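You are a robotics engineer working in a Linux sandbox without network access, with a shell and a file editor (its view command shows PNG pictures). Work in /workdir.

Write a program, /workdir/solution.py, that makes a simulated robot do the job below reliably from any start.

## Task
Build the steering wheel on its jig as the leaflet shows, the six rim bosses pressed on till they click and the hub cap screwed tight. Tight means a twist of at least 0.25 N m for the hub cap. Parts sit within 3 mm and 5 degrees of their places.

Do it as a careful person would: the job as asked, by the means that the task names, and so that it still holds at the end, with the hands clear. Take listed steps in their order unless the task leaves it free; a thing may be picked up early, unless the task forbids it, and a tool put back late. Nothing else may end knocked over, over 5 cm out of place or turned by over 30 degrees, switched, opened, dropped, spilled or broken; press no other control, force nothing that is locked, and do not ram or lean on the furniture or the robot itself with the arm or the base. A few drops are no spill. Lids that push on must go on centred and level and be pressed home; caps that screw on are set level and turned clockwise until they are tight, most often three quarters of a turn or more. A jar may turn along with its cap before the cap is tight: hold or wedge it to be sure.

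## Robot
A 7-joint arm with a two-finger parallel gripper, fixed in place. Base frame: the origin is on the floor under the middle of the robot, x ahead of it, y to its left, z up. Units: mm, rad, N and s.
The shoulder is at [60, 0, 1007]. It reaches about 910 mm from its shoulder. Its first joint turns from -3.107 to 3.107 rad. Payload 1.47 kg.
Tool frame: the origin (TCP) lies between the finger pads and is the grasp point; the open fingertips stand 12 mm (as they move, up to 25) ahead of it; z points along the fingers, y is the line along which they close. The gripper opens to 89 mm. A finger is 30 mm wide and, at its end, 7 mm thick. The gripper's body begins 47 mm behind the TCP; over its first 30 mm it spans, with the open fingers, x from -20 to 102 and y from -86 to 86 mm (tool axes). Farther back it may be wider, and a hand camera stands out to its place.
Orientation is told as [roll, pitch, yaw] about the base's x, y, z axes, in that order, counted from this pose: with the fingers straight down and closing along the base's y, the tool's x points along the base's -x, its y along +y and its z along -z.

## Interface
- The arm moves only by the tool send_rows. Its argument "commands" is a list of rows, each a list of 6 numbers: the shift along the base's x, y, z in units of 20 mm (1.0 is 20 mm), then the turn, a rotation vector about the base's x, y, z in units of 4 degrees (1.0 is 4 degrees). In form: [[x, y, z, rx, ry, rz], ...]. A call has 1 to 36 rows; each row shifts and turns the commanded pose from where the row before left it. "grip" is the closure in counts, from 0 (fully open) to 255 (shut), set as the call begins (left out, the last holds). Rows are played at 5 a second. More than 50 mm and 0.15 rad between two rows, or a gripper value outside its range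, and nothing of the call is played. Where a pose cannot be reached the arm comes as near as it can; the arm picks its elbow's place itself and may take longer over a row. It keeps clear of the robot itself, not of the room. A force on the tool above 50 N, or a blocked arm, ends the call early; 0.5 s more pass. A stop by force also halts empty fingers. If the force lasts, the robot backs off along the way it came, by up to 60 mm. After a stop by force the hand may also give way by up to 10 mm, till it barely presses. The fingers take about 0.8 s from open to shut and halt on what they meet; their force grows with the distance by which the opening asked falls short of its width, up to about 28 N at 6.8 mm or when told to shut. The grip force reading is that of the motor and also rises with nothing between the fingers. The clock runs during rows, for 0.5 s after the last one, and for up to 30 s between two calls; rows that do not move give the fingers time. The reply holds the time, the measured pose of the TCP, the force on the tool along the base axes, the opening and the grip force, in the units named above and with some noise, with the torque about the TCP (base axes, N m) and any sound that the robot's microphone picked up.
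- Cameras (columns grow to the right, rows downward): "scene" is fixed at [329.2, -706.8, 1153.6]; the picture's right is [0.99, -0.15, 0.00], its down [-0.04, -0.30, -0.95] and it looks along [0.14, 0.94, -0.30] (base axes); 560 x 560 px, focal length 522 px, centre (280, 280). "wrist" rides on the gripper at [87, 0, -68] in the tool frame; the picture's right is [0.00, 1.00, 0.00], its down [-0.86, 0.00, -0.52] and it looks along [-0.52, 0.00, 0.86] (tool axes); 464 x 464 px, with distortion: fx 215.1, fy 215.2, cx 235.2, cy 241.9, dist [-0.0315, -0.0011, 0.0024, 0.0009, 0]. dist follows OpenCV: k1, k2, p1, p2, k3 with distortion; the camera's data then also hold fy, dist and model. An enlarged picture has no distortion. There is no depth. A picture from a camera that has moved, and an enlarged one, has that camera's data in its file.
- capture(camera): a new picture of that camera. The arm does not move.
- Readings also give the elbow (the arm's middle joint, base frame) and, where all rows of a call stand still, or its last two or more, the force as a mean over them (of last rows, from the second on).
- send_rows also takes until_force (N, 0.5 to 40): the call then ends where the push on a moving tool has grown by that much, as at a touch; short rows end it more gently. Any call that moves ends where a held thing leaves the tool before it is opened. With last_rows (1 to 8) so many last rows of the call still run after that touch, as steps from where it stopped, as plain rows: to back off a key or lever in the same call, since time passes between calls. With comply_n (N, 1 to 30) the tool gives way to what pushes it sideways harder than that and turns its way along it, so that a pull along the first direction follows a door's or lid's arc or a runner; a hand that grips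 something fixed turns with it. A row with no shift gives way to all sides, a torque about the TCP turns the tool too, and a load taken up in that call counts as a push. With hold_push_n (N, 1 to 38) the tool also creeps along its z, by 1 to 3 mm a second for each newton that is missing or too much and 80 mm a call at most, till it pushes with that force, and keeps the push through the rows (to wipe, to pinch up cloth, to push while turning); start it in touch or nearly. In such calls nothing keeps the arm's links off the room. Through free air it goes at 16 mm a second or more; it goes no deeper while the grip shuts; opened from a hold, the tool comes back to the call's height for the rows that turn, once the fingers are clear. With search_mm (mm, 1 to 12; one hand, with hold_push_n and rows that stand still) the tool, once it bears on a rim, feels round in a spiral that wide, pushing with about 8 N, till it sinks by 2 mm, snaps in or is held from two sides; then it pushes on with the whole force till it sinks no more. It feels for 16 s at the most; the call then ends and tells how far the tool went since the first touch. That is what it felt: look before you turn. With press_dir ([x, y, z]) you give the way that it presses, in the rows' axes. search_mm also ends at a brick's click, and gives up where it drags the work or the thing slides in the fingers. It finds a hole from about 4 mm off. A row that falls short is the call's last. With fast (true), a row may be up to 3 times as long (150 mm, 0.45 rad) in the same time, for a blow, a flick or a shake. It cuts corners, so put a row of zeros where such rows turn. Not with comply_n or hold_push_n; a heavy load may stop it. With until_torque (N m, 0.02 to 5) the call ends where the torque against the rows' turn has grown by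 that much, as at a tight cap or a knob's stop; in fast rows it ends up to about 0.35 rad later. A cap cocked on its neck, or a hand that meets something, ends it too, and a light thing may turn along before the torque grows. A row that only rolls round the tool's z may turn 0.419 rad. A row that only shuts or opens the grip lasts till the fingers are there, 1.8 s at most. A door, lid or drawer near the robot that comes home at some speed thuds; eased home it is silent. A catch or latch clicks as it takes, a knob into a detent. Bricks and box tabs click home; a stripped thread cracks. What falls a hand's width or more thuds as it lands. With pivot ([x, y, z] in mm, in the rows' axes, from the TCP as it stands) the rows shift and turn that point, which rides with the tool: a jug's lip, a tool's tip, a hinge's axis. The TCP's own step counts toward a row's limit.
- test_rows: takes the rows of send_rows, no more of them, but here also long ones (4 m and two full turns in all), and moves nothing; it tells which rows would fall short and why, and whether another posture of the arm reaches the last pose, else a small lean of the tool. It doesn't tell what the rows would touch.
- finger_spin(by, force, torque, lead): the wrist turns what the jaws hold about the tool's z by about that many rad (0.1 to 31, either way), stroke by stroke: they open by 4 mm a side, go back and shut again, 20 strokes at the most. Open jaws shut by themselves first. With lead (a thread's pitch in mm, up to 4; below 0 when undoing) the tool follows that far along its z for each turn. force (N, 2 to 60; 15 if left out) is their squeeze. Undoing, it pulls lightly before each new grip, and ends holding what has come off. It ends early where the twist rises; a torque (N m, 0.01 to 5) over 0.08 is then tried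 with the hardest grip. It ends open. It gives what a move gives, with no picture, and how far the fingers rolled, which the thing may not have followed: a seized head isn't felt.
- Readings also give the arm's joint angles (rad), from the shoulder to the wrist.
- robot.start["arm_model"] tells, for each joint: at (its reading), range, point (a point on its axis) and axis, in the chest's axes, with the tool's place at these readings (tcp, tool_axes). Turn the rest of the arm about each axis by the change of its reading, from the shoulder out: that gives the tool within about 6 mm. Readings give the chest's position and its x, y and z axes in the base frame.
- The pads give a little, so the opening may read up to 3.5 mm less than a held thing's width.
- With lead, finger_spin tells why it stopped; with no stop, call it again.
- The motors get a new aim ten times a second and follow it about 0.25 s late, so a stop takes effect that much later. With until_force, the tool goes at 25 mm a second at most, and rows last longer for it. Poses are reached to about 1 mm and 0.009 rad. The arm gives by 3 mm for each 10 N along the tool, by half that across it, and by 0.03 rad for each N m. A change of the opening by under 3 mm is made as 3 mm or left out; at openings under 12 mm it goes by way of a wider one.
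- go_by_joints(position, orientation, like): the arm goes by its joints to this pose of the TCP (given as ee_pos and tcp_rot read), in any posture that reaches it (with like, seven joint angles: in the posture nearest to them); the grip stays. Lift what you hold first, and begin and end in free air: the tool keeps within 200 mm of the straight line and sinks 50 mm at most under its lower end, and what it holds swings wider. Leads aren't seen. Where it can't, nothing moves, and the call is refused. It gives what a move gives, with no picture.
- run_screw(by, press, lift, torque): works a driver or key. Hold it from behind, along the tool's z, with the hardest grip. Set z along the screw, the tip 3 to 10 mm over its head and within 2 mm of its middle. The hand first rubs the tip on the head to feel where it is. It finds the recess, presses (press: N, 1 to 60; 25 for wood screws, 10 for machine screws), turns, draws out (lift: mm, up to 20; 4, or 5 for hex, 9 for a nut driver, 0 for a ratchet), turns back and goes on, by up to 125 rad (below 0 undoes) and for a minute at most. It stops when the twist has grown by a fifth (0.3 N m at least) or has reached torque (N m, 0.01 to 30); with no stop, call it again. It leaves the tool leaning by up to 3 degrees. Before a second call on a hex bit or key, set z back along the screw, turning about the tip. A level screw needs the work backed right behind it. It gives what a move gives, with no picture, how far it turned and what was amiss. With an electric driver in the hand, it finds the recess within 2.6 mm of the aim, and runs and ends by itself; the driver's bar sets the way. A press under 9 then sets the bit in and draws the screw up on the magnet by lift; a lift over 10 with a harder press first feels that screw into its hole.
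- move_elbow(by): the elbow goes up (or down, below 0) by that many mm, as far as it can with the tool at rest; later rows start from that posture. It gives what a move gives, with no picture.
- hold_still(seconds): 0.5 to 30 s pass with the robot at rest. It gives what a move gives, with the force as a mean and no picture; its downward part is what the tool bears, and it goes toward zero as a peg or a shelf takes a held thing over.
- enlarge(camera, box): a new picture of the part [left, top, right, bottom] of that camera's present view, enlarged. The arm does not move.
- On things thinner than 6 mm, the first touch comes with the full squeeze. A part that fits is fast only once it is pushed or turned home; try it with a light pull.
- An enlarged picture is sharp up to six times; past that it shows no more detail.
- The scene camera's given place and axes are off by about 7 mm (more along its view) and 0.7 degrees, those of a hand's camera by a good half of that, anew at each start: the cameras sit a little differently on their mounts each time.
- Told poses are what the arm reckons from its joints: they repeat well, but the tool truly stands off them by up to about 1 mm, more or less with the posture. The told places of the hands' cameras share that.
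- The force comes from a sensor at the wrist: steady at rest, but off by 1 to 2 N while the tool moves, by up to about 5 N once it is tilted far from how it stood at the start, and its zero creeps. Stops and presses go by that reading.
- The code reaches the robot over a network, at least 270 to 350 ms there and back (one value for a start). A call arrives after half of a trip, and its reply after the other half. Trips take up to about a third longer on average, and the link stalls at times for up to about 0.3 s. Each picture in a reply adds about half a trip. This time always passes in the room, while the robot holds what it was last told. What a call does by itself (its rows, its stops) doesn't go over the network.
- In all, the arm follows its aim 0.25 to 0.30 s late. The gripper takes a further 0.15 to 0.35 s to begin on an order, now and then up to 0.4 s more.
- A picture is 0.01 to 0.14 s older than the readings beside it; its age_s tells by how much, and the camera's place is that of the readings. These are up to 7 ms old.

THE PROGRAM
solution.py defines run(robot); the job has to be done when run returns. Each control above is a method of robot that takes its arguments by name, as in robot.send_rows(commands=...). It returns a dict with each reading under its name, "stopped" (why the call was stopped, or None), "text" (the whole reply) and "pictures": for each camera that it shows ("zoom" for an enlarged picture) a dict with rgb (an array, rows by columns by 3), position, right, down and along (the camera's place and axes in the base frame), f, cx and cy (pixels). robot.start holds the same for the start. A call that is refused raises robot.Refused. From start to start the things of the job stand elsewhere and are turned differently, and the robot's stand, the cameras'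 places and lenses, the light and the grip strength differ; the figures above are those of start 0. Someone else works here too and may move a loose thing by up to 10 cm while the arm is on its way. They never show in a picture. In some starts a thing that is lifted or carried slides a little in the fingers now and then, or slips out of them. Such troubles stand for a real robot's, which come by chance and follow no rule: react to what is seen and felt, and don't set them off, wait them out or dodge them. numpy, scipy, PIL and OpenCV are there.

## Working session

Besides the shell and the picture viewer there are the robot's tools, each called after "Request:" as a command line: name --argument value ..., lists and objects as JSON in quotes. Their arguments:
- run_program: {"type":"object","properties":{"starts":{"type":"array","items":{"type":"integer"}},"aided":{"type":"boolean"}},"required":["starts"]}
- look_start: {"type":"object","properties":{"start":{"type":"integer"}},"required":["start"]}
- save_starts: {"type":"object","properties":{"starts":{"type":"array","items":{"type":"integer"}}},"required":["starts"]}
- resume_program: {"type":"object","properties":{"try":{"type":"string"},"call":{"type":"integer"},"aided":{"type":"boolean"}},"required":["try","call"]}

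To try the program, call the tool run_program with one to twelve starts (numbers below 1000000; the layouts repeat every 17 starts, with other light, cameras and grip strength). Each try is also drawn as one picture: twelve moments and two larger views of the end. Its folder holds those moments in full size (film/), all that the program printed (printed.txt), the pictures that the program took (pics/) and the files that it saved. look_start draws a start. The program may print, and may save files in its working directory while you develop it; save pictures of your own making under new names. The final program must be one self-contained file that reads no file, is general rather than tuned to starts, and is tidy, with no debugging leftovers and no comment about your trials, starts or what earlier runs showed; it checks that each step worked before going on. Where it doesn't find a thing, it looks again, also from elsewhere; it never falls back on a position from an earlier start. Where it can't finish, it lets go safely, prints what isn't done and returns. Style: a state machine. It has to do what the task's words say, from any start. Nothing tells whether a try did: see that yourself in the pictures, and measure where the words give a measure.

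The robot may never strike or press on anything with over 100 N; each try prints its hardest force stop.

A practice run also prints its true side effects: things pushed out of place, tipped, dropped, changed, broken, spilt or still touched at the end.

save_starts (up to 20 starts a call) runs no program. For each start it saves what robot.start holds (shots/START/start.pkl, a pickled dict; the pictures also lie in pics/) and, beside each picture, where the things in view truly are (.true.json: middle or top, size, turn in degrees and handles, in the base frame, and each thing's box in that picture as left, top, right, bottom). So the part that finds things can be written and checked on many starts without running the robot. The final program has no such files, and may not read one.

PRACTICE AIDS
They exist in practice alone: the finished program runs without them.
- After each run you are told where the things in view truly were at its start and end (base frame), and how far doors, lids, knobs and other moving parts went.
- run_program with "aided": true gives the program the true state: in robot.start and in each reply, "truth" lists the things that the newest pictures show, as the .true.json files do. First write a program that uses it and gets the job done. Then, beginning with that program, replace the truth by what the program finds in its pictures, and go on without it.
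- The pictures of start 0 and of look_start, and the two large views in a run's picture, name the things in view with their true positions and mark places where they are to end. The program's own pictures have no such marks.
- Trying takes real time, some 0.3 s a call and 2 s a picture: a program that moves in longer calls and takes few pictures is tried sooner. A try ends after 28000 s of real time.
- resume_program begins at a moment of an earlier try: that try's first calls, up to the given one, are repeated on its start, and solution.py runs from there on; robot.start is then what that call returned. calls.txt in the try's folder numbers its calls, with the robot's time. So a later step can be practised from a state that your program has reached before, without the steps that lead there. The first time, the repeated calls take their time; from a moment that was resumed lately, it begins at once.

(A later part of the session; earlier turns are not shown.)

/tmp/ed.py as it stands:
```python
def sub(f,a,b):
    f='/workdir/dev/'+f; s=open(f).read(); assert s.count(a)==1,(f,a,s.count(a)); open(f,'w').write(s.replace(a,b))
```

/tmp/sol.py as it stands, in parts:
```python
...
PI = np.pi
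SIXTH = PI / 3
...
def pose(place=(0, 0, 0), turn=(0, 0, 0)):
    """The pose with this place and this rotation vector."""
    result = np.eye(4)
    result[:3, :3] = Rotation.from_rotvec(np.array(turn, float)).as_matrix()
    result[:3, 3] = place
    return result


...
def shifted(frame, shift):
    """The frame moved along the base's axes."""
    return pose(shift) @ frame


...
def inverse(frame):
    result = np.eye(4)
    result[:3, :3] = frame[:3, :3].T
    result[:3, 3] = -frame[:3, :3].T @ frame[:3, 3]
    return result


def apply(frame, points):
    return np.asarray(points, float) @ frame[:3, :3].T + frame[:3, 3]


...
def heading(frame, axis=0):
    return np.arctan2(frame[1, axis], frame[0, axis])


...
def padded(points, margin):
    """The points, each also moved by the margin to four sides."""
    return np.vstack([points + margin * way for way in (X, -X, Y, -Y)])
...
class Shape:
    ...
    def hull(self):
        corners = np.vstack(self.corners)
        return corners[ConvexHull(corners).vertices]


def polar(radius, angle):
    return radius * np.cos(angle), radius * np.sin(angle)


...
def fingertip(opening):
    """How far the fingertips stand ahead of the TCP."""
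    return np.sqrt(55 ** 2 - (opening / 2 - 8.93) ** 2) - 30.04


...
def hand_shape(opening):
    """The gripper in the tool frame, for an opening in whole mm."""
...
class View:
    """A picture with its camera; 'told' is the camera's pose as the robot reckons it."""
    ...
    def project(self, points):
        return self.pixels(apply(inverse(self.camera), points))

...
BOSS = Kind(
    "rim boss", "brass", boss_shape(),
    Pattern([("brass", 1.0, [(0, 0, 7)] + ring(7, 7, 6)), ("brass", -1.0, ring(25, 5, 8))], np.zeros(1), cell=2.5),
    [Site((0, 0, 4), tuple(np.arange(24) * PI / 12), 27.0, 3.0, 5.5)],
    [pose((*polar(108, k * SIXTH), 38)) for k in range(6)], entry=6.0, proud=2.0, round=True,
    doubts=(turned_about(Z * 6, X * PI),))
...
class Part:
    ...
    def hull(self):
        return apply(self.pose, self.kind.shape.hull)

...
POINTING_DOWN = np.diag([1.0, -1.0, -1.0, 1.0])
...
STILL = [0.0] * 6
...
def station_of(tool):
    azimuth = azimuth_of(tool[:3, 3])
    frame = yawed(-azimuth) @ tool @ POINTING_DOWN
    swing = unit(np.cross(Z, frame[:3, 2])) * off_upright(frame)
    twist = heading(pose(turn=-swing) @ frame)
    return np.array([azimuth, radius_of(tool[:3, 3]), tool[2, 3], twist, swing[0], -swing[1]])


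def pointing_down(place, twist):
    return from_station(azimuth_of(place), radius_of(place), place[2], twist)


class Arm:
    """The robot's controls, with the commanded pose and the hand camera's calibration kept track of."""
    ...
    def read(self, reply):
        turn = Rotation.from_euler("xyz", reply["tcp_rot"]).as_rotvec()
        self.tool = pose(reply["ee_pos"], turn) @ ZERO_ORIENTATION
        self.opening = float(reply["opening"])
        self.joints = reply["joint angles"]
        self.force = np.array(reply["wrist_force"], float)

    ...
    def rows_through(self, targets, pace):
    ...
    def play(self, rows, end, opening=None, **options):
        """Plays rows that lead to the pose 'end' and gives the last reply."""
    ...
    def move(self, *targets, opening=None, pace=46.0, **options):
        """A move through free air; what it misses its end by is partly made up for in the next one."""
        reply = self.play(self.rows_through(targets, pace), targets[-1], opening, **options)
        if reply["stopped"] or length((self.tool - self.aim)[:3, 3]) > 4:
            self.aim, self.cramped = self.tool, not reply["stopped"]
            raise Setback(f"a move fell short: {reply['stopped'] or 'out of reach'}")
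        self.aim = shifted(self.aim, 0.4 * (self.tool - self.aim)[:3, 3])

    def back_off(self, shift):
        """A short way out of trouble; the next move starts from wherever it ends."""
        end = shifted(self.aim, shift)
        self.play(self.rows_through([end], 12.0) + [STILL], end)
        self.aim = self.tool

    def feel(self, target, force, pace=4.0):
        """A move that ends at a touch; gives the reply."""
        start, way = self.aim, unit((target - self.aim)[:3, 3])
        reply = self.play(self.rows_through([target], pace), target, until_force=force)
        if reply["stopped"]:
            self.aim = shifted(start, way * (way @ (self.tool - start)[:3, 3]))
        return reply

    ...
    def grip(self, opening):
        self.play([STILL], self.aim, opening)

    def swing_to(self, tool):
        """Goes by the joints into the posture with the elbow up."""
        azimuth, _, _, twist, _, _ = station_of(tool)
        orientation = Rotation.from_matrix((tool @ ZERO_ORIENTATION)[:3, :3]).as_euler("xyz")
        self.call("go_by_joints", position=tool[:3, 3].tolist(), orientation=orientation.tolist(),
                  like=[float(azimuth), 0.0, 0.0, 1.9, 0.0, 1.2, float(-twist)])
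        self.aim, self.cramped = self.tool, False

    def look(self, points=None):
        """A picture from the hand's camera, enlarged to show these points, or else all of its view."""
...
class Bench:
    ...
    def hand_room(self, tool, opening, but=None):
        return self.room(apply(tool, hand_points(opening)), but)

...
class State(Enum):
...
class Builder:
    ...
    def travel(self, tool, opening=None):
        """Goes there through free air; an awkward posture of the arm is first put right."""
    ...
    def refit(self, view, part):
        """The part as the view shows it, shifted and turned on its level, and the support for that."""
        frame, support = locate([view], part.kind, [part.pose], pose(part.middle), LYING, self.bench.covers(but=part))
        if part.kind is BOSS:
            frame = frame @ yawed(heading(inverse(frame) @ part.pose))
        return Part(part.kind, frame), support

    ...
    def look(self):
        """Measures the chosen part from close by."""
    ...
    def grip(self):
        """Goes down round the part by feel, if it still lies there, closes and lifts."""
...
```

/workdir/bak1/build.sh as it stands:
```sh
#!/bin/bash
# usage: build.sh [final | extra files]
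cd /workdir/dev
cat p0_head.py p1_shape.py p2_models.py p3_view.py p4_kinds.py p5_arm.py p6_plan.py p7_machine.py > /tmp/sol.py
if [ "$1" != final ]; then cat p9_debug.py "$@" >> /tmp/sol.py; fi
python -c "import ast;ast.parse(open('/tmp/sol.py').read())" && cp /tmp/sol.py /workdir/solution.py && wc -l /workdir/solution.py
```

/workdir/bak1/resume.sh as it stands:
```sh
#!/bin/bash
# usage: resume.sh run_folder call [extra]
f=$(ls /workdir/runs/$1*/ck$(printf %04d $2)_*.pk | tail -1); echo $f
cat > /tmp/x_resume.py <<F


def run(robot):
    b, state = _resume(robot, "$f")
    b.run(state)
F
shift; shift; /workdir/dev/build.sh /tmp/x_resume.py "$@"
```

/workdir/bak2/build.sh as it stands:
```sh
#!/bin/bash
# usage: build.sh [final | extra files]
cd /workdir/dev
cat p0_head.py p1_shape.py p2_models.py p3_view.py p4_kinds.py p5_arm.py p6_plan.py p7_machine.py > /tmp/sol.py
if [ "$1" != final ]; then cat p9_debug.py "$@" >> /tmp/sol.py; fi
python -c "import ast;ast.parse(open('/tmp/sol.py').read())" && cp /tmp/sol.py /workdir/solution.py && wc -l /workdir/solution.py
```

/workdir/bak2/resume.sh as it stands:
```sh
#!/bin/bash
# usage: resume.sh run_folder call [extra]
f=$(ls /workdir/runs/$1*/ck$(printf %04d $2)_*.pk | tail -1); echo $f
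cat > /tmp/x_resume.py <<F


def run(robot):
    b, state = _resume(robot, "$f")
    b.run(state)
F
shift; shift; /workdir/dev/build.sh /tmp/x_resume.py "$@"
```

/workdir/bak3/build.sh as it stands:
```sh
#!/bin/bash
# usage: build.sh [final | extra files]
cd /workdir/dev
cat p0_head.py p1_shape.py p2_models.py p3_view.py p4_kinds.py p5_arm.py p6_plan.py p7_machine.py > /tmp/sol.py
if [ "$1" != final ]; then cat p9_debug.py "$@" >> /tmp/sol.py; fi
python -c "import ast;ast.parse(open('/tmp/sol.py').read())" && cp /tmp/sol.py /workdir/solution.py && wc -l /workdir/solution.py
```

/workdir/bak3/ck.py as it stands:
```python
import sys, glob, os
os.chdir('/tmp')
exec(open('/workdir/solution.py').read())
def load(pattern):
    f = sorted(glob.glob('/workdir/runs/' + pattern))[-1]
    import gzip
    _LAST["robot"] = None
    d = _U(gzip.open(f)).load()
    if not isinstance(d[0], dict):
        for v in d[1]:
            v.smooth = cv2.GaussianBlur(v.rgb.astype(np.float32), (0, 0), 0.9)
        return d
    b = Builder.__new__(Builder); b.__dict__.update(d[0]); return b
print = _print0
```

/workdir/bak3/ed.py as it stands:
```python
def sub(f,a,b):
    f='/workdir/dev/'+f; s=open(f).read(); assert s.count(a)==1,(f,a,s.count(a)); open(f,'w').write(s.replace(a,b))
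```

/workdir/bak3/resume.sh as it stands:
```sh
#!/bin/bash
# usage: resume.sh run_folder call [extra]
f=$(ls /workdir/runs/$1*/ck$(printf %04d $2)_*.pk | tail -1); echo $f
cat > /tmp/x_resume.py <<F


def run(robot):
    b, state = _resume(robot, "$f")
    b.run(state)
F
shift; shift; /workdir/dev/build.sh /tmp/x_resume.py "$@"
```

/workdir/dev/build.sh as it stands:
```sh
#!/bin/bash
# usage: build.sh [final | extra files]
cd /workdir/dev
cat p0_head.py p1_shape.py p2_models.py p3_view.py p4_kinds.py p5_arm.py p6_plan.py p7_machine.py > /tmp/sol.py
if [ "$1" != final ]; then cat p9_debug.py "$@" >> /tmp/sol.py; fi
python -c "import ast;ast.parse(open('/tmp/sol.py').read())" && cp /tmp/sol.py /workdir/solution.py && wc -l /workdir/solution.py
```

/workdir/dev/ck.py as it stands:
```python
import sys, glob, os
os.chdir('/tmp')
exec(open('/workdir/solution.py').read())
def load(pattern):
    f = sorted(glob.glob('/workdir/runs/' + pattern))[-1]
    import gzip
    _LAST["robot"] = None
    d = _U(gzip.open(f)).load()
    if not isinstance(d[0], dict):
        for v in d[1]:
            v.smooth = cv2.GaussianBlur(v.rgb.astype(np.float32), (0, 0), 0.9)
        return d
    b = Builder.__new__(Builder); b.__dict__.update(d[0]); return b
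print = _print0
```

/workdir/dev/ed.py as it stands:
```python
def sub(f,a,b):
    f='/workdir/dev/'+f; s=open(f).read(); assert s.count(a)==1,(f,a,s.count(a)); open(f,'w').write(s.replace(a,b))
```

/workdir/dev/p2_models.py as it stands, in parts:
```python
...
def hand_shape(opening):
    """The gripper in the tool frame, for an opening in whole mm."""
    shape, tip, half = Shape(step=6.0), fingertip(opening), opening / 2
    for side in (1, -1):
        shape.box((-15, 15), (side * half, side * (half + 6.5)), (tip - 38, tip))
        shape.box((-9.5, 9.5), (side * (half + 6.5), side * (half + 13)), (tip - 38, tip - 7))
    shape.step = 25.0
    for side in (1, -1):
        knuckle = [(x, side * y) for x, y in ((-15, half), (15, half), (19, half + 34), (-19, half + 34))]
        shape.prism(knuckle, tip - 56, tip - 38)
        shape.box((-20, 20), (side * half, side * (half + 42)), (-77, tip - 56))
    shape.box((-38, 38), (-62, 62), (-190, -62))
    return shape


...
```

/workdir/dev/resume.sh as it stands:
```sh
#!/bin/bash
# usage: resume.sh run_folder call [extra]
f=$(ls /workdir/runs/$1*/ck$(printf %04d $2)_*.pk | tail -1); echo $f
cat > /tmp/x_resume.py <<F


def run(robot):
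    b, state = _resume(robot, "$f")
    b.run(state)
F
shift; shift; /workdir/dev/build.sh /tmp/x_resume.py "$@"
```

```bash
cd /workdir/dev; cat > /tmp/x_fing.py <<'E'

def run(robot):
    arm = Arm(robot)
    scene = View(robot.start["pictures"]["scene"])
    place = scene.told[:3, 3] + scene.told[:3, 2] * 300
    place[2] = scene.told[2, 3] + 15
    h = heading(scene.told, 2)
    k = 0
    for turn in (0, PI / 2):
        tool = pose(place, Z * (h + PI + turn)) @ POINTING_DOWN
        arm.swing_to(tool)
        for op in (34, 0):
            arm.grip(op)
            c = scene.project(apply(arm.tool, Z * -5)[None])[0]
            box = [int(c[0] - 85), int(c[1] - 85), int(c[0] + 85), int(c[1] + 85)]
            v = View(robot.enlarge(camera="scene", box=box)["pictures"]["zoom"])
            v.tool = arm.tool
            _pickle.dump((v.rgb, v.told, v.focal, v.centre, arm.tool, arm.opening), open(f"fing{k}.pk", "wb"))
            k += 1
E
./build.sh /tmp/x_fing.py
```

```text
2038 /workdir/solution.py
```

Request:
run_program --starts '[0]'

```text
start 0: the program crashed; ended at 5 s after 3 calls; force stops 0; side effects: none; picture: runs/030_start0/film.png
truly, at the start (base frame, mm): wheel spoke middle [128.0, 434.0, 753.0], turned 108.0 degrees; wheel spoke middle [29.0, 527.0, 753.0], turned -134.0 degrees; wheel spoke middle [-30.0, 705.0, 753.0], turned -33.0 degrees; wheel spoke middle [232.0, 601.0, 753.0], turned -131.0 degrees; wheel spoke middle [174.0, 643.0, 753.0], turned -135.0 degrees; wheel spoke middle [76.0, 789.0, 753.0], turned -178.0 degrees; rim segment middle [582.0, -10.0, 750.0], turned -41.0 degrees; rim segment middle [549.0, 286.0, 750.0], turned 6.0 degrees; rim segment middle [497.0, 58.0, 750.0], turned 87.0 degrees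; rim segment middle [574.0, 169.0, 750.0], turned 140.0 degrees; rim segment middle [773.0, 235.0, 750.0], turned -114.0 degrees; rim segment middle [719.0, -83.0, 750.0], turned 135.0 degrees; rim boss middle [596.0, 93.0, 746.0], turned 96.0 degrees; rim boss middle [391.0, 97.0, 746.0], turned 121.0 degrees; rim boss middle [723.0, 115.0, 746.0], turned 141.0 degrees; rim boss middle [634.0, 247.0, 746.0], turned 88.0 degrees
truly, at the end (base frame, mm): wheel spoke middle [128.0, 434.0, 753.0], turned 108.0 degrees; wheel spoke middle [29.0, 527.0, 753.0], turned -134.0 degrees; wheel spoke middle [-30.0, 705.0, 753.0], turned -33.0 degrees; wheel spoke middle [232.0, 601.0, 753.0], turned -131.0 degrees; wheel spoke middle [174.0, 643.0, 753.0], turned -135.0 degrees; wheel spoke middle [76.0, 789.0, 753.0], turned -178.0 degrees; rim segment middle [582.0, -10.0, 750.0], turned -41.0 degrees; rim segment middle [549.0, 286.0, 750.0], turned 6.0 degrees; rim segment middle [497.0, 58.0, 750.0], turned 87.0 degrees; rim segment middle [574.0, 169.0, 750.0], turned 140.0 degrees; rim segment middle [773.0, 235.0, 750.0], turned -114.0 degrees; rim segment middle [719.0, -83.0, 750.0], turned 135.0 degrees; rim boss middle [596.0, 93.0, 746.0], turned 96.0 degrees; rim boss middle [391.0, 97.0, 746.0], turned 121.0 degrees; rim boss middle [723.0, 115.0, 746.0], turned 141.0 degrees; rim boss middle [634.0, 247.0, 746.0], turned 88.0 degrees
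Traceback (most recent call last):
  File "solution.py", line 2035, in run
    v = View(robot.enlarge(camera="scene", box=box)["pictures"]["zoom"])
             ~~~~~~~~~~~~~^^^^^^^^^^^^^^^^^^^^^^^^^
Refused: -10 is not a number from 0 to 560
```

```bash
cd /workdir/dev; sed -i 's/    place\[2\] = .*//; s/tool = pose(place, Z \* (h + PI + turn)) @ POINTING_DOWN/tool = turned_about(place, scene.told[:3, 0] * -0.3) @ pose(place, Z * (h + PI + turn)) @ POINTING_DOWN/' /tmp/x_fing.py; ./build.sh /tmp/x_fing.py
```

```text
2038 /workdir/solution.py
```

Request:
run_program --starts '[0]'

```text
start 0: the program ran to its end; ended at 15 s after 10 calls; force stops 0; side effects: none; picture: runs/031_start0/film.png
truly, at the start (base frame, mm): wheel spoke middle [128.0, 434.0, 753.0], turned 108.0 degrees; wheel spoke middle [29.0, 527.0, 753.0], turned -134.0 degrees; wheel spoke middle [-30.0, 705.0, 753.0], turned -33.0 degrees; wheel spoke middle [232.0, 601.0, 753.0], turned -131.0 degrees; wheel spoke middle [174.0, 643.0, 753.0], turned -135.0 degrees; wheel spoke middle [76.0, 789.0, 753.0], turned -178.0 degrees; rim segment middle [582.0, -10.0, 750.0], turned -41.0 degrees; rim segment middle [549.0, 286.0, 750.0], turned 6.0 degrees; rim segment middle [497.0, 58.0, 750.0], turned 87.0 degrees; rim segment middle [574.0, 169.0, 750.0], turned 140.0 degrees; rim segment middle [773.0, 235.0, 750.0], turned -114.0 degrees; rim segment middle [719.0, -83.0, 750.0], turned 135.0 degrees; rim boss middle [596.0, 93.0, 746.0], turned 96.0 degrees; rim boss middle [391.0, 97.0, 746.0], turned 121.0 degrees; rim boss middle [723.0, 115.0, 746.0], turned 141.0 degrees; rim boss middle [634.0, 247.0, 746.0], turned 88.0 degrees
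truly, at the end (base frame, mm): wheel spoke middle [128.0, 434.0, 753.0], turned 108.0 degrees; wheel spoke middle [29.0, 527.0, 753.0], turned -134.0 degrees; wheel spoke middle [-30.0, 705.0, 753.0], turned -33.0 degrees; wheel spoke middle [232.0, 601.0, 753.0], turned -131.0 degrees; wheel spoke middle [174.0, 643.0, 753.0], turned -135.0 degrees; wheel spoke middle [76.0, 789.0, 753.0], turned -178.0 degrees; rim segment middle [582.0, -10.0, 750.0], turned -41.0 degrees; rim segment middle [549.0, 286.0, 750.0], turned 6.0 degrees; rim segment middle [497.0, 58.0, 750.0], turned 87.0 degrees; rim segment middle [574.0, 169.0, 750.0], turned 140.0 degrees; rim segment middle [773.0, 235.0, 750.0], turned -114.0 degrees; rim segment middle [719.0, -83.0, 750.0], turned 135.0 degrees; rim boss middle [596.0, 93.0, 746.0], turned 96.0 degrees; rim boss middle [391.0, 97.0, 746.0], turned 121.0 degrees; rim boss middle [723.0, 115.0, 746.0], turned 141.0 degrees; rim boss middle [634.0, 247.0, 746.0], turned 88.0 degrees
```

```bash
cd /workdir/dev; python - <<'E'
exec(open('/workdir/dev/ck.py').read())
import pickle
ims=[]
for k in range(4):
    rgb,told,f,c,tool,op=pickle.load(open(f'/workdir/runs/031_start0/fing{k}.pk','rb'))
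    im=np.clip((rgb/255.)**0.5*255,0,255).astype(np.uint8)
    im=cv2.resize(im,None,fx=1.25,fy=1.25,interpolation=cv2.INTER_CUBIC)
    s=apply(inverse(told)@tool,hand_shape(round(op)).edges[:,:3]); px=(s[:,:2]/s[:,2:]*f+c)*1.25
    for p in px: cv2.circle(im,tuple(int(x) for x in p),1,(0,255,0),-1)
    print(k,op,f*1.25/apply(inverse(told),tool[:3,3])[2])
    ims.append(im)
cv2.imwrite('/tmp/m.png',np.vstack([np.hstack(ims[:2]),np.hstack(ims[2:])])[...,::-1])
E
```

```text
0 34.0 7.163203233585642
1 0.0 7.16545675349894
2 34.0 7.161767640066706
3 0.0 7.161767640066706
```

View /tmp/m.png

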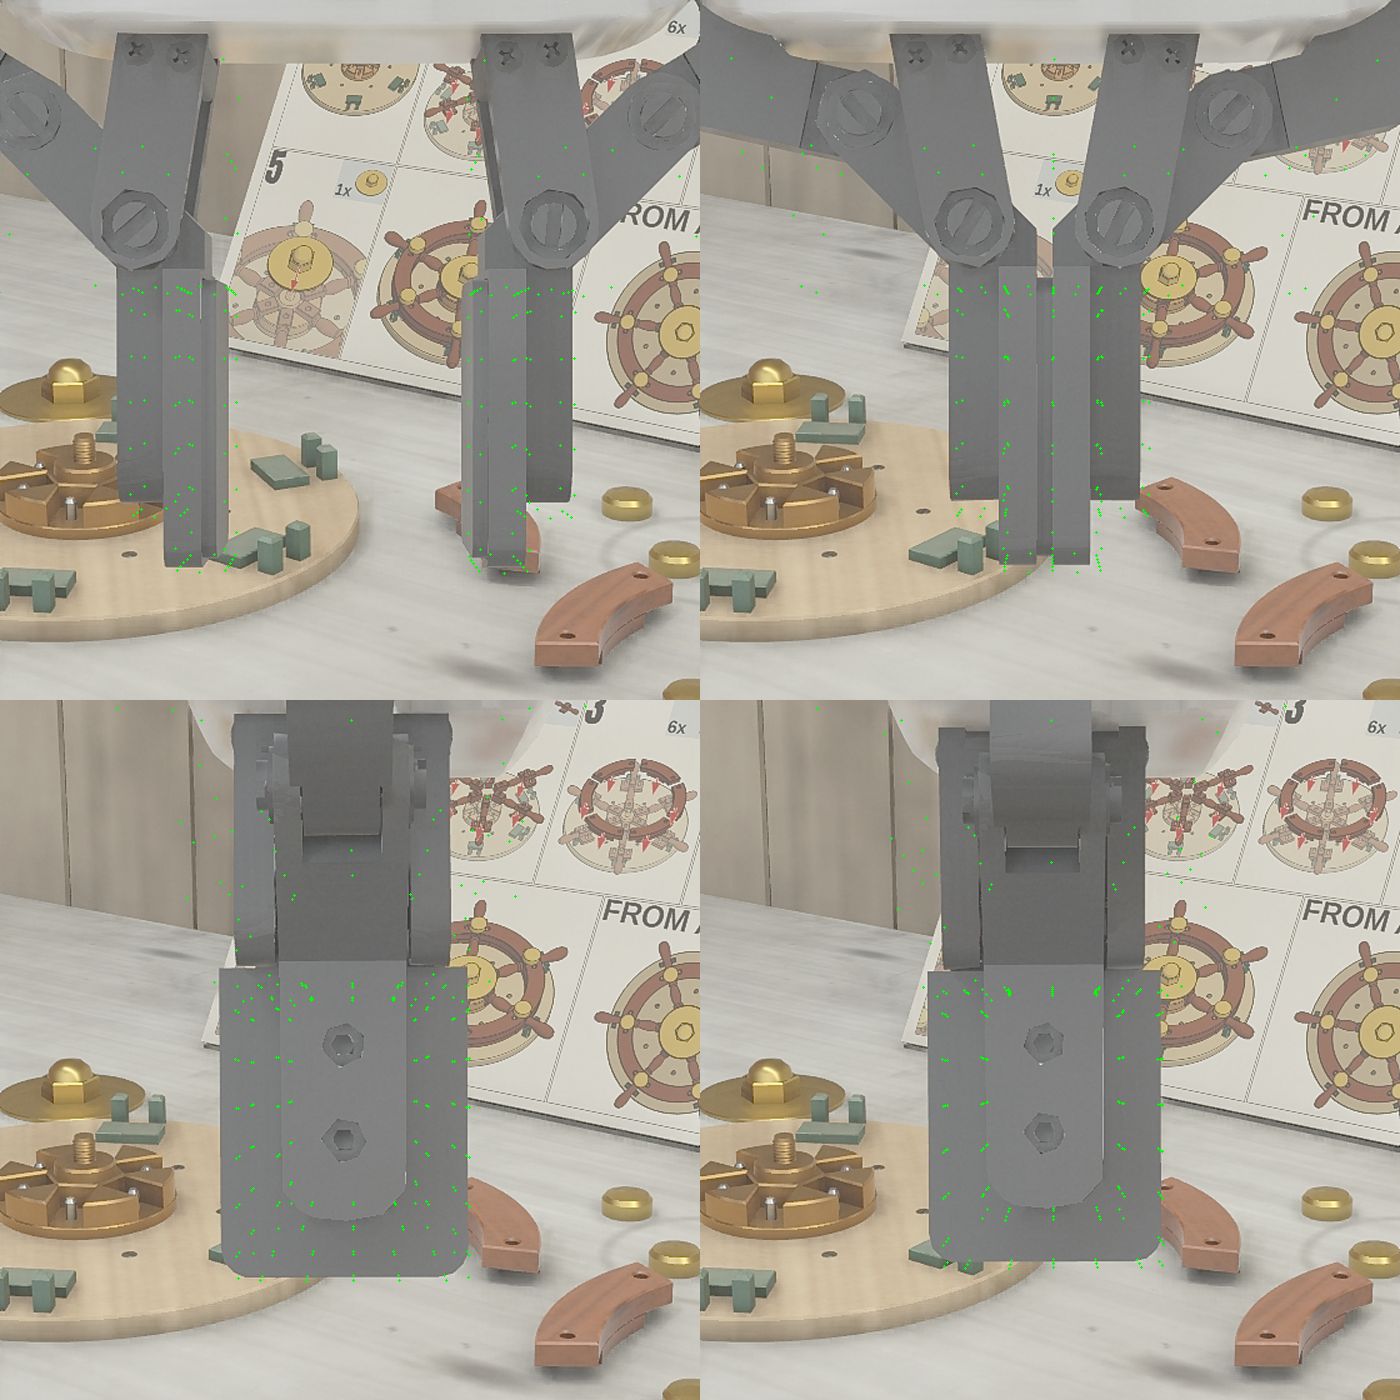

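```bash
cd /workdir; grep -v "fit" runs/022_start10/log.txt | cut -c1-200 | head -30; for d in runs/01[0-5]_start0 runs/018* runs/019* runs/020*; do echo $d; head -c 300 $d/printed.txt; echo; done | head -70
```

```text
== choose real 201 
== drag real 201 
   #155 t252 send_ 18 {'grip': 254} p[551.8 635.2 826. ] F[ 0.6  0.3 -0.6] Mz0.02 op0.0 q7 -0.182 
DRAG: the spoke isn't where it was
== recover real 206 
   #157 t254 send_ 1 {'grip': 163} p[551.6 635.3 826.1] F[ 0.6  0.5 -0.3] Mz0.02 op32.0 q7 -0.183 
   #158 t256 send_ 5 {} p[542.1 622.7 862.6] F[ 0.1  0.3 -0.1] Mz-0.01 op32.0 q7 -0.213 
== survey real 209 
   #159 t259 send_ 5 {'grip': 1} p[586.  590.  969.6] F[ 0.6  0.7 -0.3] Mz0.0 op88.4 q7 -0.204 
== seek real 215 
   #163 t264 send_ 5 {'grip': 1} p[580.  588.9 859.5] F[0.7 0.1 0.5] Mz0.03 op88.4 q7 -0.232 
== seek real 217 
   #165 t268 send_ 16 {'grip': 1} p[317.2 427.2 860.8] F[ 0.3  0.9 -0.5] Mz0.0 op88.4 q7 1.564 
   #167 t273 send_ 17 {'grip': 1} p[315.7 453.5 861.3] F[ 0.2  0.3 -0.3] Mz0.01 op88.4 q7 -0.222 
   #169 t278 send_ 17 {'grip': 1} p[292.9 441.3 860.8] F[0.4 0.3 0. ] Mz0.0 op88.4 q7 -2.07 
SEEK spoke at [308.41 439.85 760.07] call 170 support 0.00 
== seek real 232 
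== survey real 232 
   #171 t285 send_ 14 {'grip': 1} p[611.  537.5 957.9] F[ 1.1  0.5 -0.2] Mz0.1 op88.4 q7 -1.4 
== survey real 239 
== choose real 239 
== drag real 239 
   #174 t291 send_ 8 {'grip': 254} p[541.1 632.6 826.5] F[ 0.4  0.1 -0.4] Mz0.01 op0.0 q7 -0.288 
   #176 t294 send_ 3 {'until_force': 6} p[541.7 631.7 797.2] F[0.5 0.  0.1] Mz0.02 op0.0 q7 -0.298 
   #177 t296 send_ 8 {'until_force': 4} p[541.5 633.  787. ] F[0.2 0.4 0.6] Mz0.0 op0.0 q7 -0.293 stopped in row 8: TOUCH
   #178 t301 send_ 17 {'hold_push_n': 6, 'press_dir': [0, 0, -1]} p[482.9 554.9 768.1] F[2.9 3.7 6.1] Mz0.0 op0.0 q7 -0.572 
   #179 t303 send_ 5 {} p[480.5 552.1 801.5] F[ 0.7  0.7 -0.3] Mz0.01 op0.0 q7 -0.531 
== survey real 254 
   #180 t305 send_ 6 {'grip': 1} p[546.7 541.5 970.1] F[ 0.3  0.5 -0.1] Mz0.0 op88.4 q7 -0.274 
== survey real 259 
runs/010_start0
== find_jig real 0 
   #2 t4 go_by 0 {} p[ 303.5  317.4 1039.9] F[0.  0.7 0.1] Mz-0.02 op88.8 q7 -0.016 
== calibrate real 5 
   #4 t10 send_ 20 {'grip': 1} p[332.9 342.7 879.9] F[ 0.1  0.  -0.4] Mz-0.01 op88.8 q7 -2.379 
      err [-0.26 -0.18 -0.1 ] [ 0.14 -0.21 -0.02]
   #6 t14 send_ 11 {'grip': 
runs/011_start0
['stopped', 'text', 'clock', 'ee_pos', 'tcp_rot', 'wrist_force', 'moment', 'opening', 'finger_force', 'joint angles', 'elbow', "joints allow a turn about the tool's z of", 'chest position', 'chest axes', 'stopped in row 9', 'pictures', 'arm_model'] []
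rest clock: 237.6 | ee_pos: [391.0, 302.1, 796.7
runs/012_start0
== find_jig real 0 
   #2 t4 go_by 0 {} p[ 303.5  317.4 1039.9] F[0.  0.7 0.1] Mz-0.02 op88.8 q7 -0.016 
== calibrate real 5 
   #4 t10 send_ 20 {'grip': 1} p[332.9 342.7 879.9] F[ 0.1  0.  -0.4] Mz-0.01 op88.8 q7 -2.379 
      err [-0.26 -0.18 -0.1 ] [ 0.14 -0.21 -0.02]
   #6 t14 send_ 11 {'grip': 
runs/013_start0
== choose real 361 
== look real 361 rim segment at [550.23 287.04 749.87] r568 fetch False lean 0 twist 1.16 open 45 site [107.25   0.     4.  ]
   #225 t389 send_ 13 {'grip': 1} p[554.8 286.8 836.4] F[ 0.   0.4 -0.8] Mz-0.01 op88.8 q7 -1.356 
      err [ 0.49 -0.4  -1.28] [-0.1  -0.13 -0.07]
   fi
runs/014_start0
== insert real 104 seat 1 twist 1.50
   fit154 segment sup 0.87 n245 d[-0.04  0.06  0.04] r[ 0.4  -0.13 -0.07] at[346.61 345.93 800.65]
   fit155 segment sup 0.86 n244 d[-0.06  0.06  0.08] r[ 0.48 -0.16 -0.07] at[346.63 345.89 800.76]
   fit156 wheel sup 0.77 n795 d[ 0.73 -0.61  0.  ] r[-0.    0.   
runs/015_start0
== insert real 51 seat 4 twist 0.01
   fit164 boss sup 0.97 n93 d[-0.17 -0.01  0.12] r[ 0.13 -0.17 -0.  ] at[243.43 317.59 799.71]
   fit165 boss sup 0.97 n93 d[-0.17 -0.01  0.11] r[ 0.13 -0.16 -0.  ] at[243.43 317.6  799.71]
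   fit166 wheel sup 0.57 n558 d[ 0.43  0.83 -0.  ] r[0.   0.   0.07] at[34
runs/018_start2
   fit76 spoke sup 0.94 n235 try0/1 d[ 0.08  0.06 -0.02] r[-0.04 -0.05  0.05] at[442.35  -1.7  801.6 ] h-151 up1.000
   fit77 wheel sup 0.93 n582 d[ 0.22 -0.59 -0.  ] r[-0.   -0.    0.11] at[441.44  -1.05 740.77] h-30 up1.000
   #107 t166 send_ 3 {} p[382.4 -35.5 802.9] F[ 0.1  0.2 -0.5] Mz0.01 op16
runs/019_start2
   #106 t165 send_ 2 {} p[381.9 -35.  893.6] F[-0.5  0.3 -0.2] Mz0.01 op16.7 q7 -0.379 
RESULT start err [ 0.44 -0.76  0.62] reading [-0.53  0.09  0.73] turn [ 0.21 -0.28 -0.4 ]
   #108 t167 send_ 3 {} p[382.4 -34.6 868.4] F[ 0.   0.2 -0.1] Mz0.0 op16.7 q7 -0.391 
RESULT down25 err [ 0.54 -0.58  0.7
runs/020_start2
RESULT [ 86.36  -0.56 -67.67]
   #1 t1 hold_ 0 {'seconds': 0.5} p[ 453.6   19.4 1016.7] F[ 0.   0.1 -0.1] Mz0.0 op88.7 q7 -2.513 
RESULT start mount [ 86.46  -0.46 -67.77] turn(tool axes) [-0.   -0.    0.02] aimerr [ 0.1 -0.2 -0.1] [0. 0. 0.]
   #3 t3 hold_ 0 {'seconds': 0.5} p[ 453.6   19.4 1016.8]
```

```bash
cd /workdir/dev; ls ../runs/029_start44/ck138* ../runs/029_start43/ck077*; cat > /tmp/x_top.py <<'E'

def _choose(self):
    arm, bench = self.arm, self.bench
    for part in [p for p in bench.loose if p.kind is BOSS]:
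        print("BOSS", apply(inverse(bench.jig), part.middle), part.pose[2, 2])
    for part in [p for p in bench.loose if p.kind is BOSS][::-1]:
        for push, hold in ((3, True), (8, True), (2, False)):
            local = apply(inverse(bench.jig), part.middle)
            a = np.arctan2(local[1], local[0]); k = np.round(a / SIXTH); side = np.sign(a - k * SIXTH)
            way = bench.jig[:3, :3] @ (*polar(1.0, k * SIXTH + side * PI / 2), 0)
            top = part.middle * (1, 1, 0) + Z * (part.hull[:, 2].max() + fingertip(0))
            opts = [shifted(pointing_down(top, t), way * s) for s in (0, 2, 4, 6, 8, 10) for t in sorted(np.arange(-2.6, 2.7, 0.2), key=abs)]
            tool = next(t for t in opts if bench.hand_room(t, 0, part) > 1.0 and bench.hand_room(shifted(t, way * 8), 0, part) > 1)
            print("off", tool[:3, 3] - top, "twist", station_of(tool)[3])
            self.travel(shifted(tool, Z * 50), 0)
            before = self.refit(arm.look(padded(part.hull, 10)), part)
            print("before", before[0].middle, before[1])
            arm.move(shifted(tool, Z * 8), pace=10)
            arm.feel(shifted(tool, -Z * 4), 2.5, pace=1.5)
            end = shifted(arm.aim, way * 7)
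            if hold:
                arm.play([STILL] * 3 + arm.rows_through([end], 1.0), end, hold_push_n=push, press_dir=[0, 0, -1])
            else:
                end = shifted(end, -Z * 1)
                arm.play(arm.rows_through([shifted(arm.aim, -Z * 1), end], 1.0), end)
            print("force", arm.force, "z", arm.tool[2, 3] - tool[2, 3])
            arm.aim = arm.tool
            arm.back_off(Z * 50)
            after = self.refit(arm.look(padded(part.hull, 15)), part)
            print("RESULT", push, hold, "moved", after[0].middle - before[0].middle, "way", way, after[1])
            part.pose = after[0].pose
    return State.DONE
Builder.choose = _choose
E
./resume.sh 029_start44 1385 /tmp/x_top.py
```

```text
../runs/029_start43/ck0776_choose.pk
../runs/029_start44/ck1385_choose.pk
/workdir/runs/029_start44/ck1385_choose.pk
2057 /workdir/solution.py
```

Request:
resume_program --try "029_start44" --call 1385

```text
start 44: the program crashed; ended at 2663 s after 0 calls; force stops 0; side effects: none; picture: runs/032_start44/film.png
truly, at the start (base frame, mm): wheel spoke middle [329.0, 333.0, 753.0], turned -111.0 degrees; wheel spoke middle [374.0, 472.0, 753.0], turned -167.0 degrees; wheel spoke middle [416.0, 665.0, 753.0], turned 83.0 degrees; wheel spoke middle [612.0, 412.0, 753.0], turned -173.0 degrees; wheel spoke middle [580.0, 500.0, 753.0], turned -179.0 degrees; wheel spoke middle [597.0, 609.0, 753.0], turned 160.0 degrees; rim segment middle [328.0, -40.0, 750.0], turned 4.0 degrees; rim segment middle [590.0, -201.0, 750.0], turned 163.0 degrees; rim segment middle [765.0, -193.0, 750.0], turned -161.0 degrees; rim segment middle [582.0, -85.0, 750.0], turned 116.0 degrees; rim segment middle [334.0, -224.0, 750.0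], turned -121.0 degrees; rim segment middle [474.0, -366.0, 750.0], turned 138.0 degrees; rim boss middle [331.0, -342.0, 746.0], turned -25.0 degrees; rim boss middle [480.0, -142.0, 746.0], turned 42.0 degrees; rim boss middle [679.0, -126.0, 746.0], turned -7.0 degrees; rim boss middle [520.0, -230.0, 746.0], turned -118.0 degrees
truly, at the end (base frame, mm): wheel spoke middle [357.0, 103.0, 771.0], turned -150.0 degrees; wheel spoke middle [522.0, 197.0, 771.0], turned 30.0 degrees; wheel spoke middle [522.0, 102.0, 771.0], turned -30.0 degrees; wheel spoke middle [358.0, 198.0, 771.0], turned 150.0 degrees; wheel spoke middle [440.0, 55.0, 771.0], turned -90.0 degrees; wheel spoke middle [440.0, 246.0, 771.0], turned 90.0 degrees; rim segment middle [543.0, 150.0, 768.0], turned 0.0 degrees; rim segment middle [336.0, 150.0, 768.0], turned 179.0 degrees; rim segment middle [492.0, 240.0, 768.0], turned 60.0 degrees; rim segment middle [388.0, 240.0, 768.0], turned 120.0 degrees; rim segment middle [492.0, 61.0, 768.0], turned -60.0 degrees; rim segment middle [388.0, 61.0, 768.0], turned -120.0 degrees; rim boss middle [362.0, 131.0, 758.0], turned 102.0 degrees; rim boss middle [346.0, 96.0, 784.0], turned 22.0 degrees; rim boss middle [457.0, -11.0, 746.0], turned -57.0 degrees; rim boss middle [533.0, 204.0, 784.0], turned 147.0 degrees
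1385 BOSS [ 61.62 147.48   6.  ] 1.0
1385 BOSS [ 77.33 -20.01  18.22] -0.9999802532663487
Traceback (most recent call last):
  File "solution.py", line 2024, in run
    b.run(state)
    ~~~~~^^^^^^^
  File "solution.py", line 1353, in run
    state = getattr(self, state.name.lower())()
  File "solution.py", line 2037, in _choose
    tool = next(t for t in opts if bench.hand_room(t, 0, part) > 1.0 and bench.hand_room(shifted(t, way * 8), 0, part) > 1)
StopIteration
```

```bash
cd /workdir/dev; python - <<'E'
from ed import sub
sub('p2_models.py', 'shape.box((-9.5, 9.5), (side', 'shape.box((-7.8, 7.8), (side')
s=open('/tmp/x_top.py').read()
s=s.replace('''opts = [shifted(pointing_down(top, t), way * s) for s in (0, 2, 4, 6, 8, 10) for t in sorted(np.arange(-2.6, 2.7, 0.2), key=abs)]''',
'''opts = [pointing_down(top, t) @ pose((x, y, 0)) for x, y in sorted(product(range(-12, 13, 2), range(-4, 5, 2)), key=lambda p: np.hypot(p[0] / 3, p[1])) for t in sorted(np.arange(-1.6, 1.7, 0.2), key=abs)]''')
s=s.replace("way * 8), 0, part) > 1)", "way * 7), 0, part) > 1)")
open('/tmp/x_top.py','w').write(s)
E
grep -c "product(range" /tmp/x_top.py; ./resume.sh 029_start44 1385 /tmp/x_top.py
```

```text
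1
/workdir/runs/029_start44/ck1385_choose.pk
2057 /workdir/solution.py
```

Request:
resume_program --try "029_start44" --call 1385

```text
start 44: the program ran to its end; ended at 2742 s after 42 calls; force stops 0; side effects: none; picture: runs/033_start44/film.png
truly, at the start (base frame, mm): wheel spoke middle [329.0, 333.0, 753.0], turned -111.0 degrees; wheel spoke middle [374.0, 472.0, 753.0], turned -167.0 degrees; wheel spoke middle [416.0, 665.0, 753.0], turned 83.0 degrees; wheel spoke middle [612.0, 412.0, 753.0], turned -173.0 degrees; wheel spoke middle [580.0, 500.0, 753.0], turned -179.0 degrees; wheel spoke middle [597.0, 609.0, 753.0], turned 160.0 degrees; rim segment middle [328.0, -40.0, 750.0], turned 4.0 degrees; rim segment middle [590.0, -201.0, 750.0], turned 163.0 degrees; rim segment middle [765.0, -193.0, 750.0], turned -161.0 degrees; rim segment middle [582.0, -85.0, 750.0], turned 116.0 degrees; rim segment middle [334.0, -224.0, 750.0], turned -121.0 degrees; rim segment middle [474.0, -366.0, 750.0], turned 138.0 degrees; rim boss middle [331.0, -342.0, 746.0], turned -25.0 degrees; rim boss middle [480.0, -142.0, 746.0], turned 42.0 degrees; rim boss middle [679.0, -126.0, 746.0], turned -7.0 degrees; rim boss middle [520.0, -230.0, 746.0], turned -118.0 degrees
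truly, at the end (base frame, mm): wheel spoke middle [357.0, 103.0, 771.0], turned -150.0 degrees; wheel spoke middle [522.0, 197.0, 771.0], turned 30.0 degrees; wheel spoke middle [522.0, 103.0, 771.0], turned -30.0 degrees; wheel spoke middle [357.0, 198.0, 771.0], turned 150.0 degrees; wheel spoke middle [440.0, 56.0, 771.0], turned -90.0 degrees; wheel spoke middle [440.0, 246.0, 771.0], turned 90.0 degrees; rim segment middle [543.0, 150.0, 768.0], turned 0.0 degrees; rim segment middle [335.0, 150.0, 768.0], turned -180.0 degrees; rim segment middle [492.0, 240.0, 768.0], turned 60.0 degrees; rim segment middle [388.0, 240.0, 768.0], turned 120.0 degrees; rim segment middle [492.0, 61.0, 768.0], turned -60.0 degrees; rim segment middle [388.0, 61.0, 768.0], turned -120.0 degrees; rim boss middle [359.0, 141.0, 758.0], turned 102.0 degrees; rim boss middle [440.0, 258.0, 784.0], turned 87.0 degrees; rim boss middle [346.0, 96.0, 784.0], turned 22.0 degrees; rim boss middle [471.0, -11.0, 746.0], turned -57.0 degrees
1385 BOSS [ 61.62 147.48   6.  ] 1.0
1385 BOSS [ 77.33 -20.01  18.22] -0.9999802532663487
1385 off [4.29 6.75 0.  ] twist 0.5865900102010533
1387 before [363.   131.02 758.09] 0.9909909909909911
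1390 force [-1.4  0.   4.6] z -0.003597028910235167
1392 RESULT 3 True moved [-0.11  0.54  0.  ] way [-0.49  0.87  0.  ] 1.0
1392 off [6.56 4.58 0.  ] twist 0.19529875586803527
1394 before [363.22 131.45 758.09] 0.963963963963964
1397 force [-0.2 -0.9  7.5] z 0.19639881070804677
1399 RESULT 8 True moved [-2.16  5.2   0.  ] way [-0.49  0.87  0.  ] 0.9811320754716981
1399 off [7.28 3.31 0.  ] twist -4.711614644348699e-16
1401 before [361.19 136.64 758.09] 0.9909090909090909
1404 force [ 0.6 -0.3  3.7] z 0.096389610637857
1406 RESULT 2 False moved [-1.05  3.97 -0.  ] way [-0.49  0.87  0.  ] 1.0
1406 off [ 6.   -0.13  0.  ] twist -4.363979612287741e-16
1408 before [457.53 -10.95 745.87] 0.9793103448275862
1411 force [-2.3  0.6  3.6] z 0.49999978843788995
1413 RESULT 3 True moved [3.14 0.06 0.  ] way [ 1.   -0.02  0.  ] 1.0
1413 off [ 0. -0.  0.] twist -1.6
1415 before [460.39 -11.08 745.87] 0.9655172413793104
1418 force [-3.5  0.8  8. ] z 0.49999973324963776
1420 RESULT 8 True moved [ 5.3   0.04 -0.  ] way [ 1.   -0.02  0.  ] 0.9793103448275862
1420 off [0. 0. 0.] twist -4.4296579343512774e-16
1422 before [465.89 -11.36 745.87] 0.993103448275862
1425 force [-2.5  0.5  4.7] z 0.4999997073966824
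1427 RESULT 2 False moved [ 6.27  0.06 -0.  ] way [ 1.   -0.02  0.  ] 0.9862068965517241
1427 spoke: done
1427 rim segment: done
1427 rim boss: NOT DONE, 2 of 6 not fitted
1427 hub cap: NOT DONE, 1 of 1 not fitted
```

```bash
cd /workdir/dev; wc -l p*.py; cat build.sh; cat resume.sh; ls /workdir/runs | tail -20
```

```text
   93 p0_head.py
  145 p1_shape.py
  159 p2_models.py
  237 p3_view.py
  148 p4_kinds.py
  162 p5_arm.py
  358 p6_plan.py
  529 p7_machine.py
  188 p9_debug.py
 2019 total
#!/bin/bash
# usage: build.sh [final | extra files]
cd /workdir/dev
cat p0_head.py p1_shape.py p2_models.py p3_view.py p4_kinds.py p5_arm.py p6_plan.py p7_machine.py > /tmp/sol.py
if [ "$1" != final ]; then cat p9_debug.py "$@" >> /tmp/sol.py; fi
python -c "import ast;ast.parse(open('/tmp/sol.py').read())" && cp /tmp/sol.py /workdir/solution.py && wc -l /workdir/solution.py
#!/bin/bash
# usage: resume.sh run_folder call [extra]
f=$(ls /workdir/runs/$1*/ck$(printf %04d $2)_*.pk | tail -1); echo $f
cat > /tmp/x_resume.py <<F


def run(robot):
    b, state = _resume(robot, "$f")
    b.run(state)
F
shift; shift; /workdir/dev/build.sh /tmp/x_resume.py "$@"
024_start0
024_start1
024_start2
024_start3
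024_start4
024_start5
025_start5
026_start4
027_start4
028_start4
029_start40
029_start41
029_start42
029_start43
029_start44
029_start45
030_start0
031_start0
032_start44
033_start44
```

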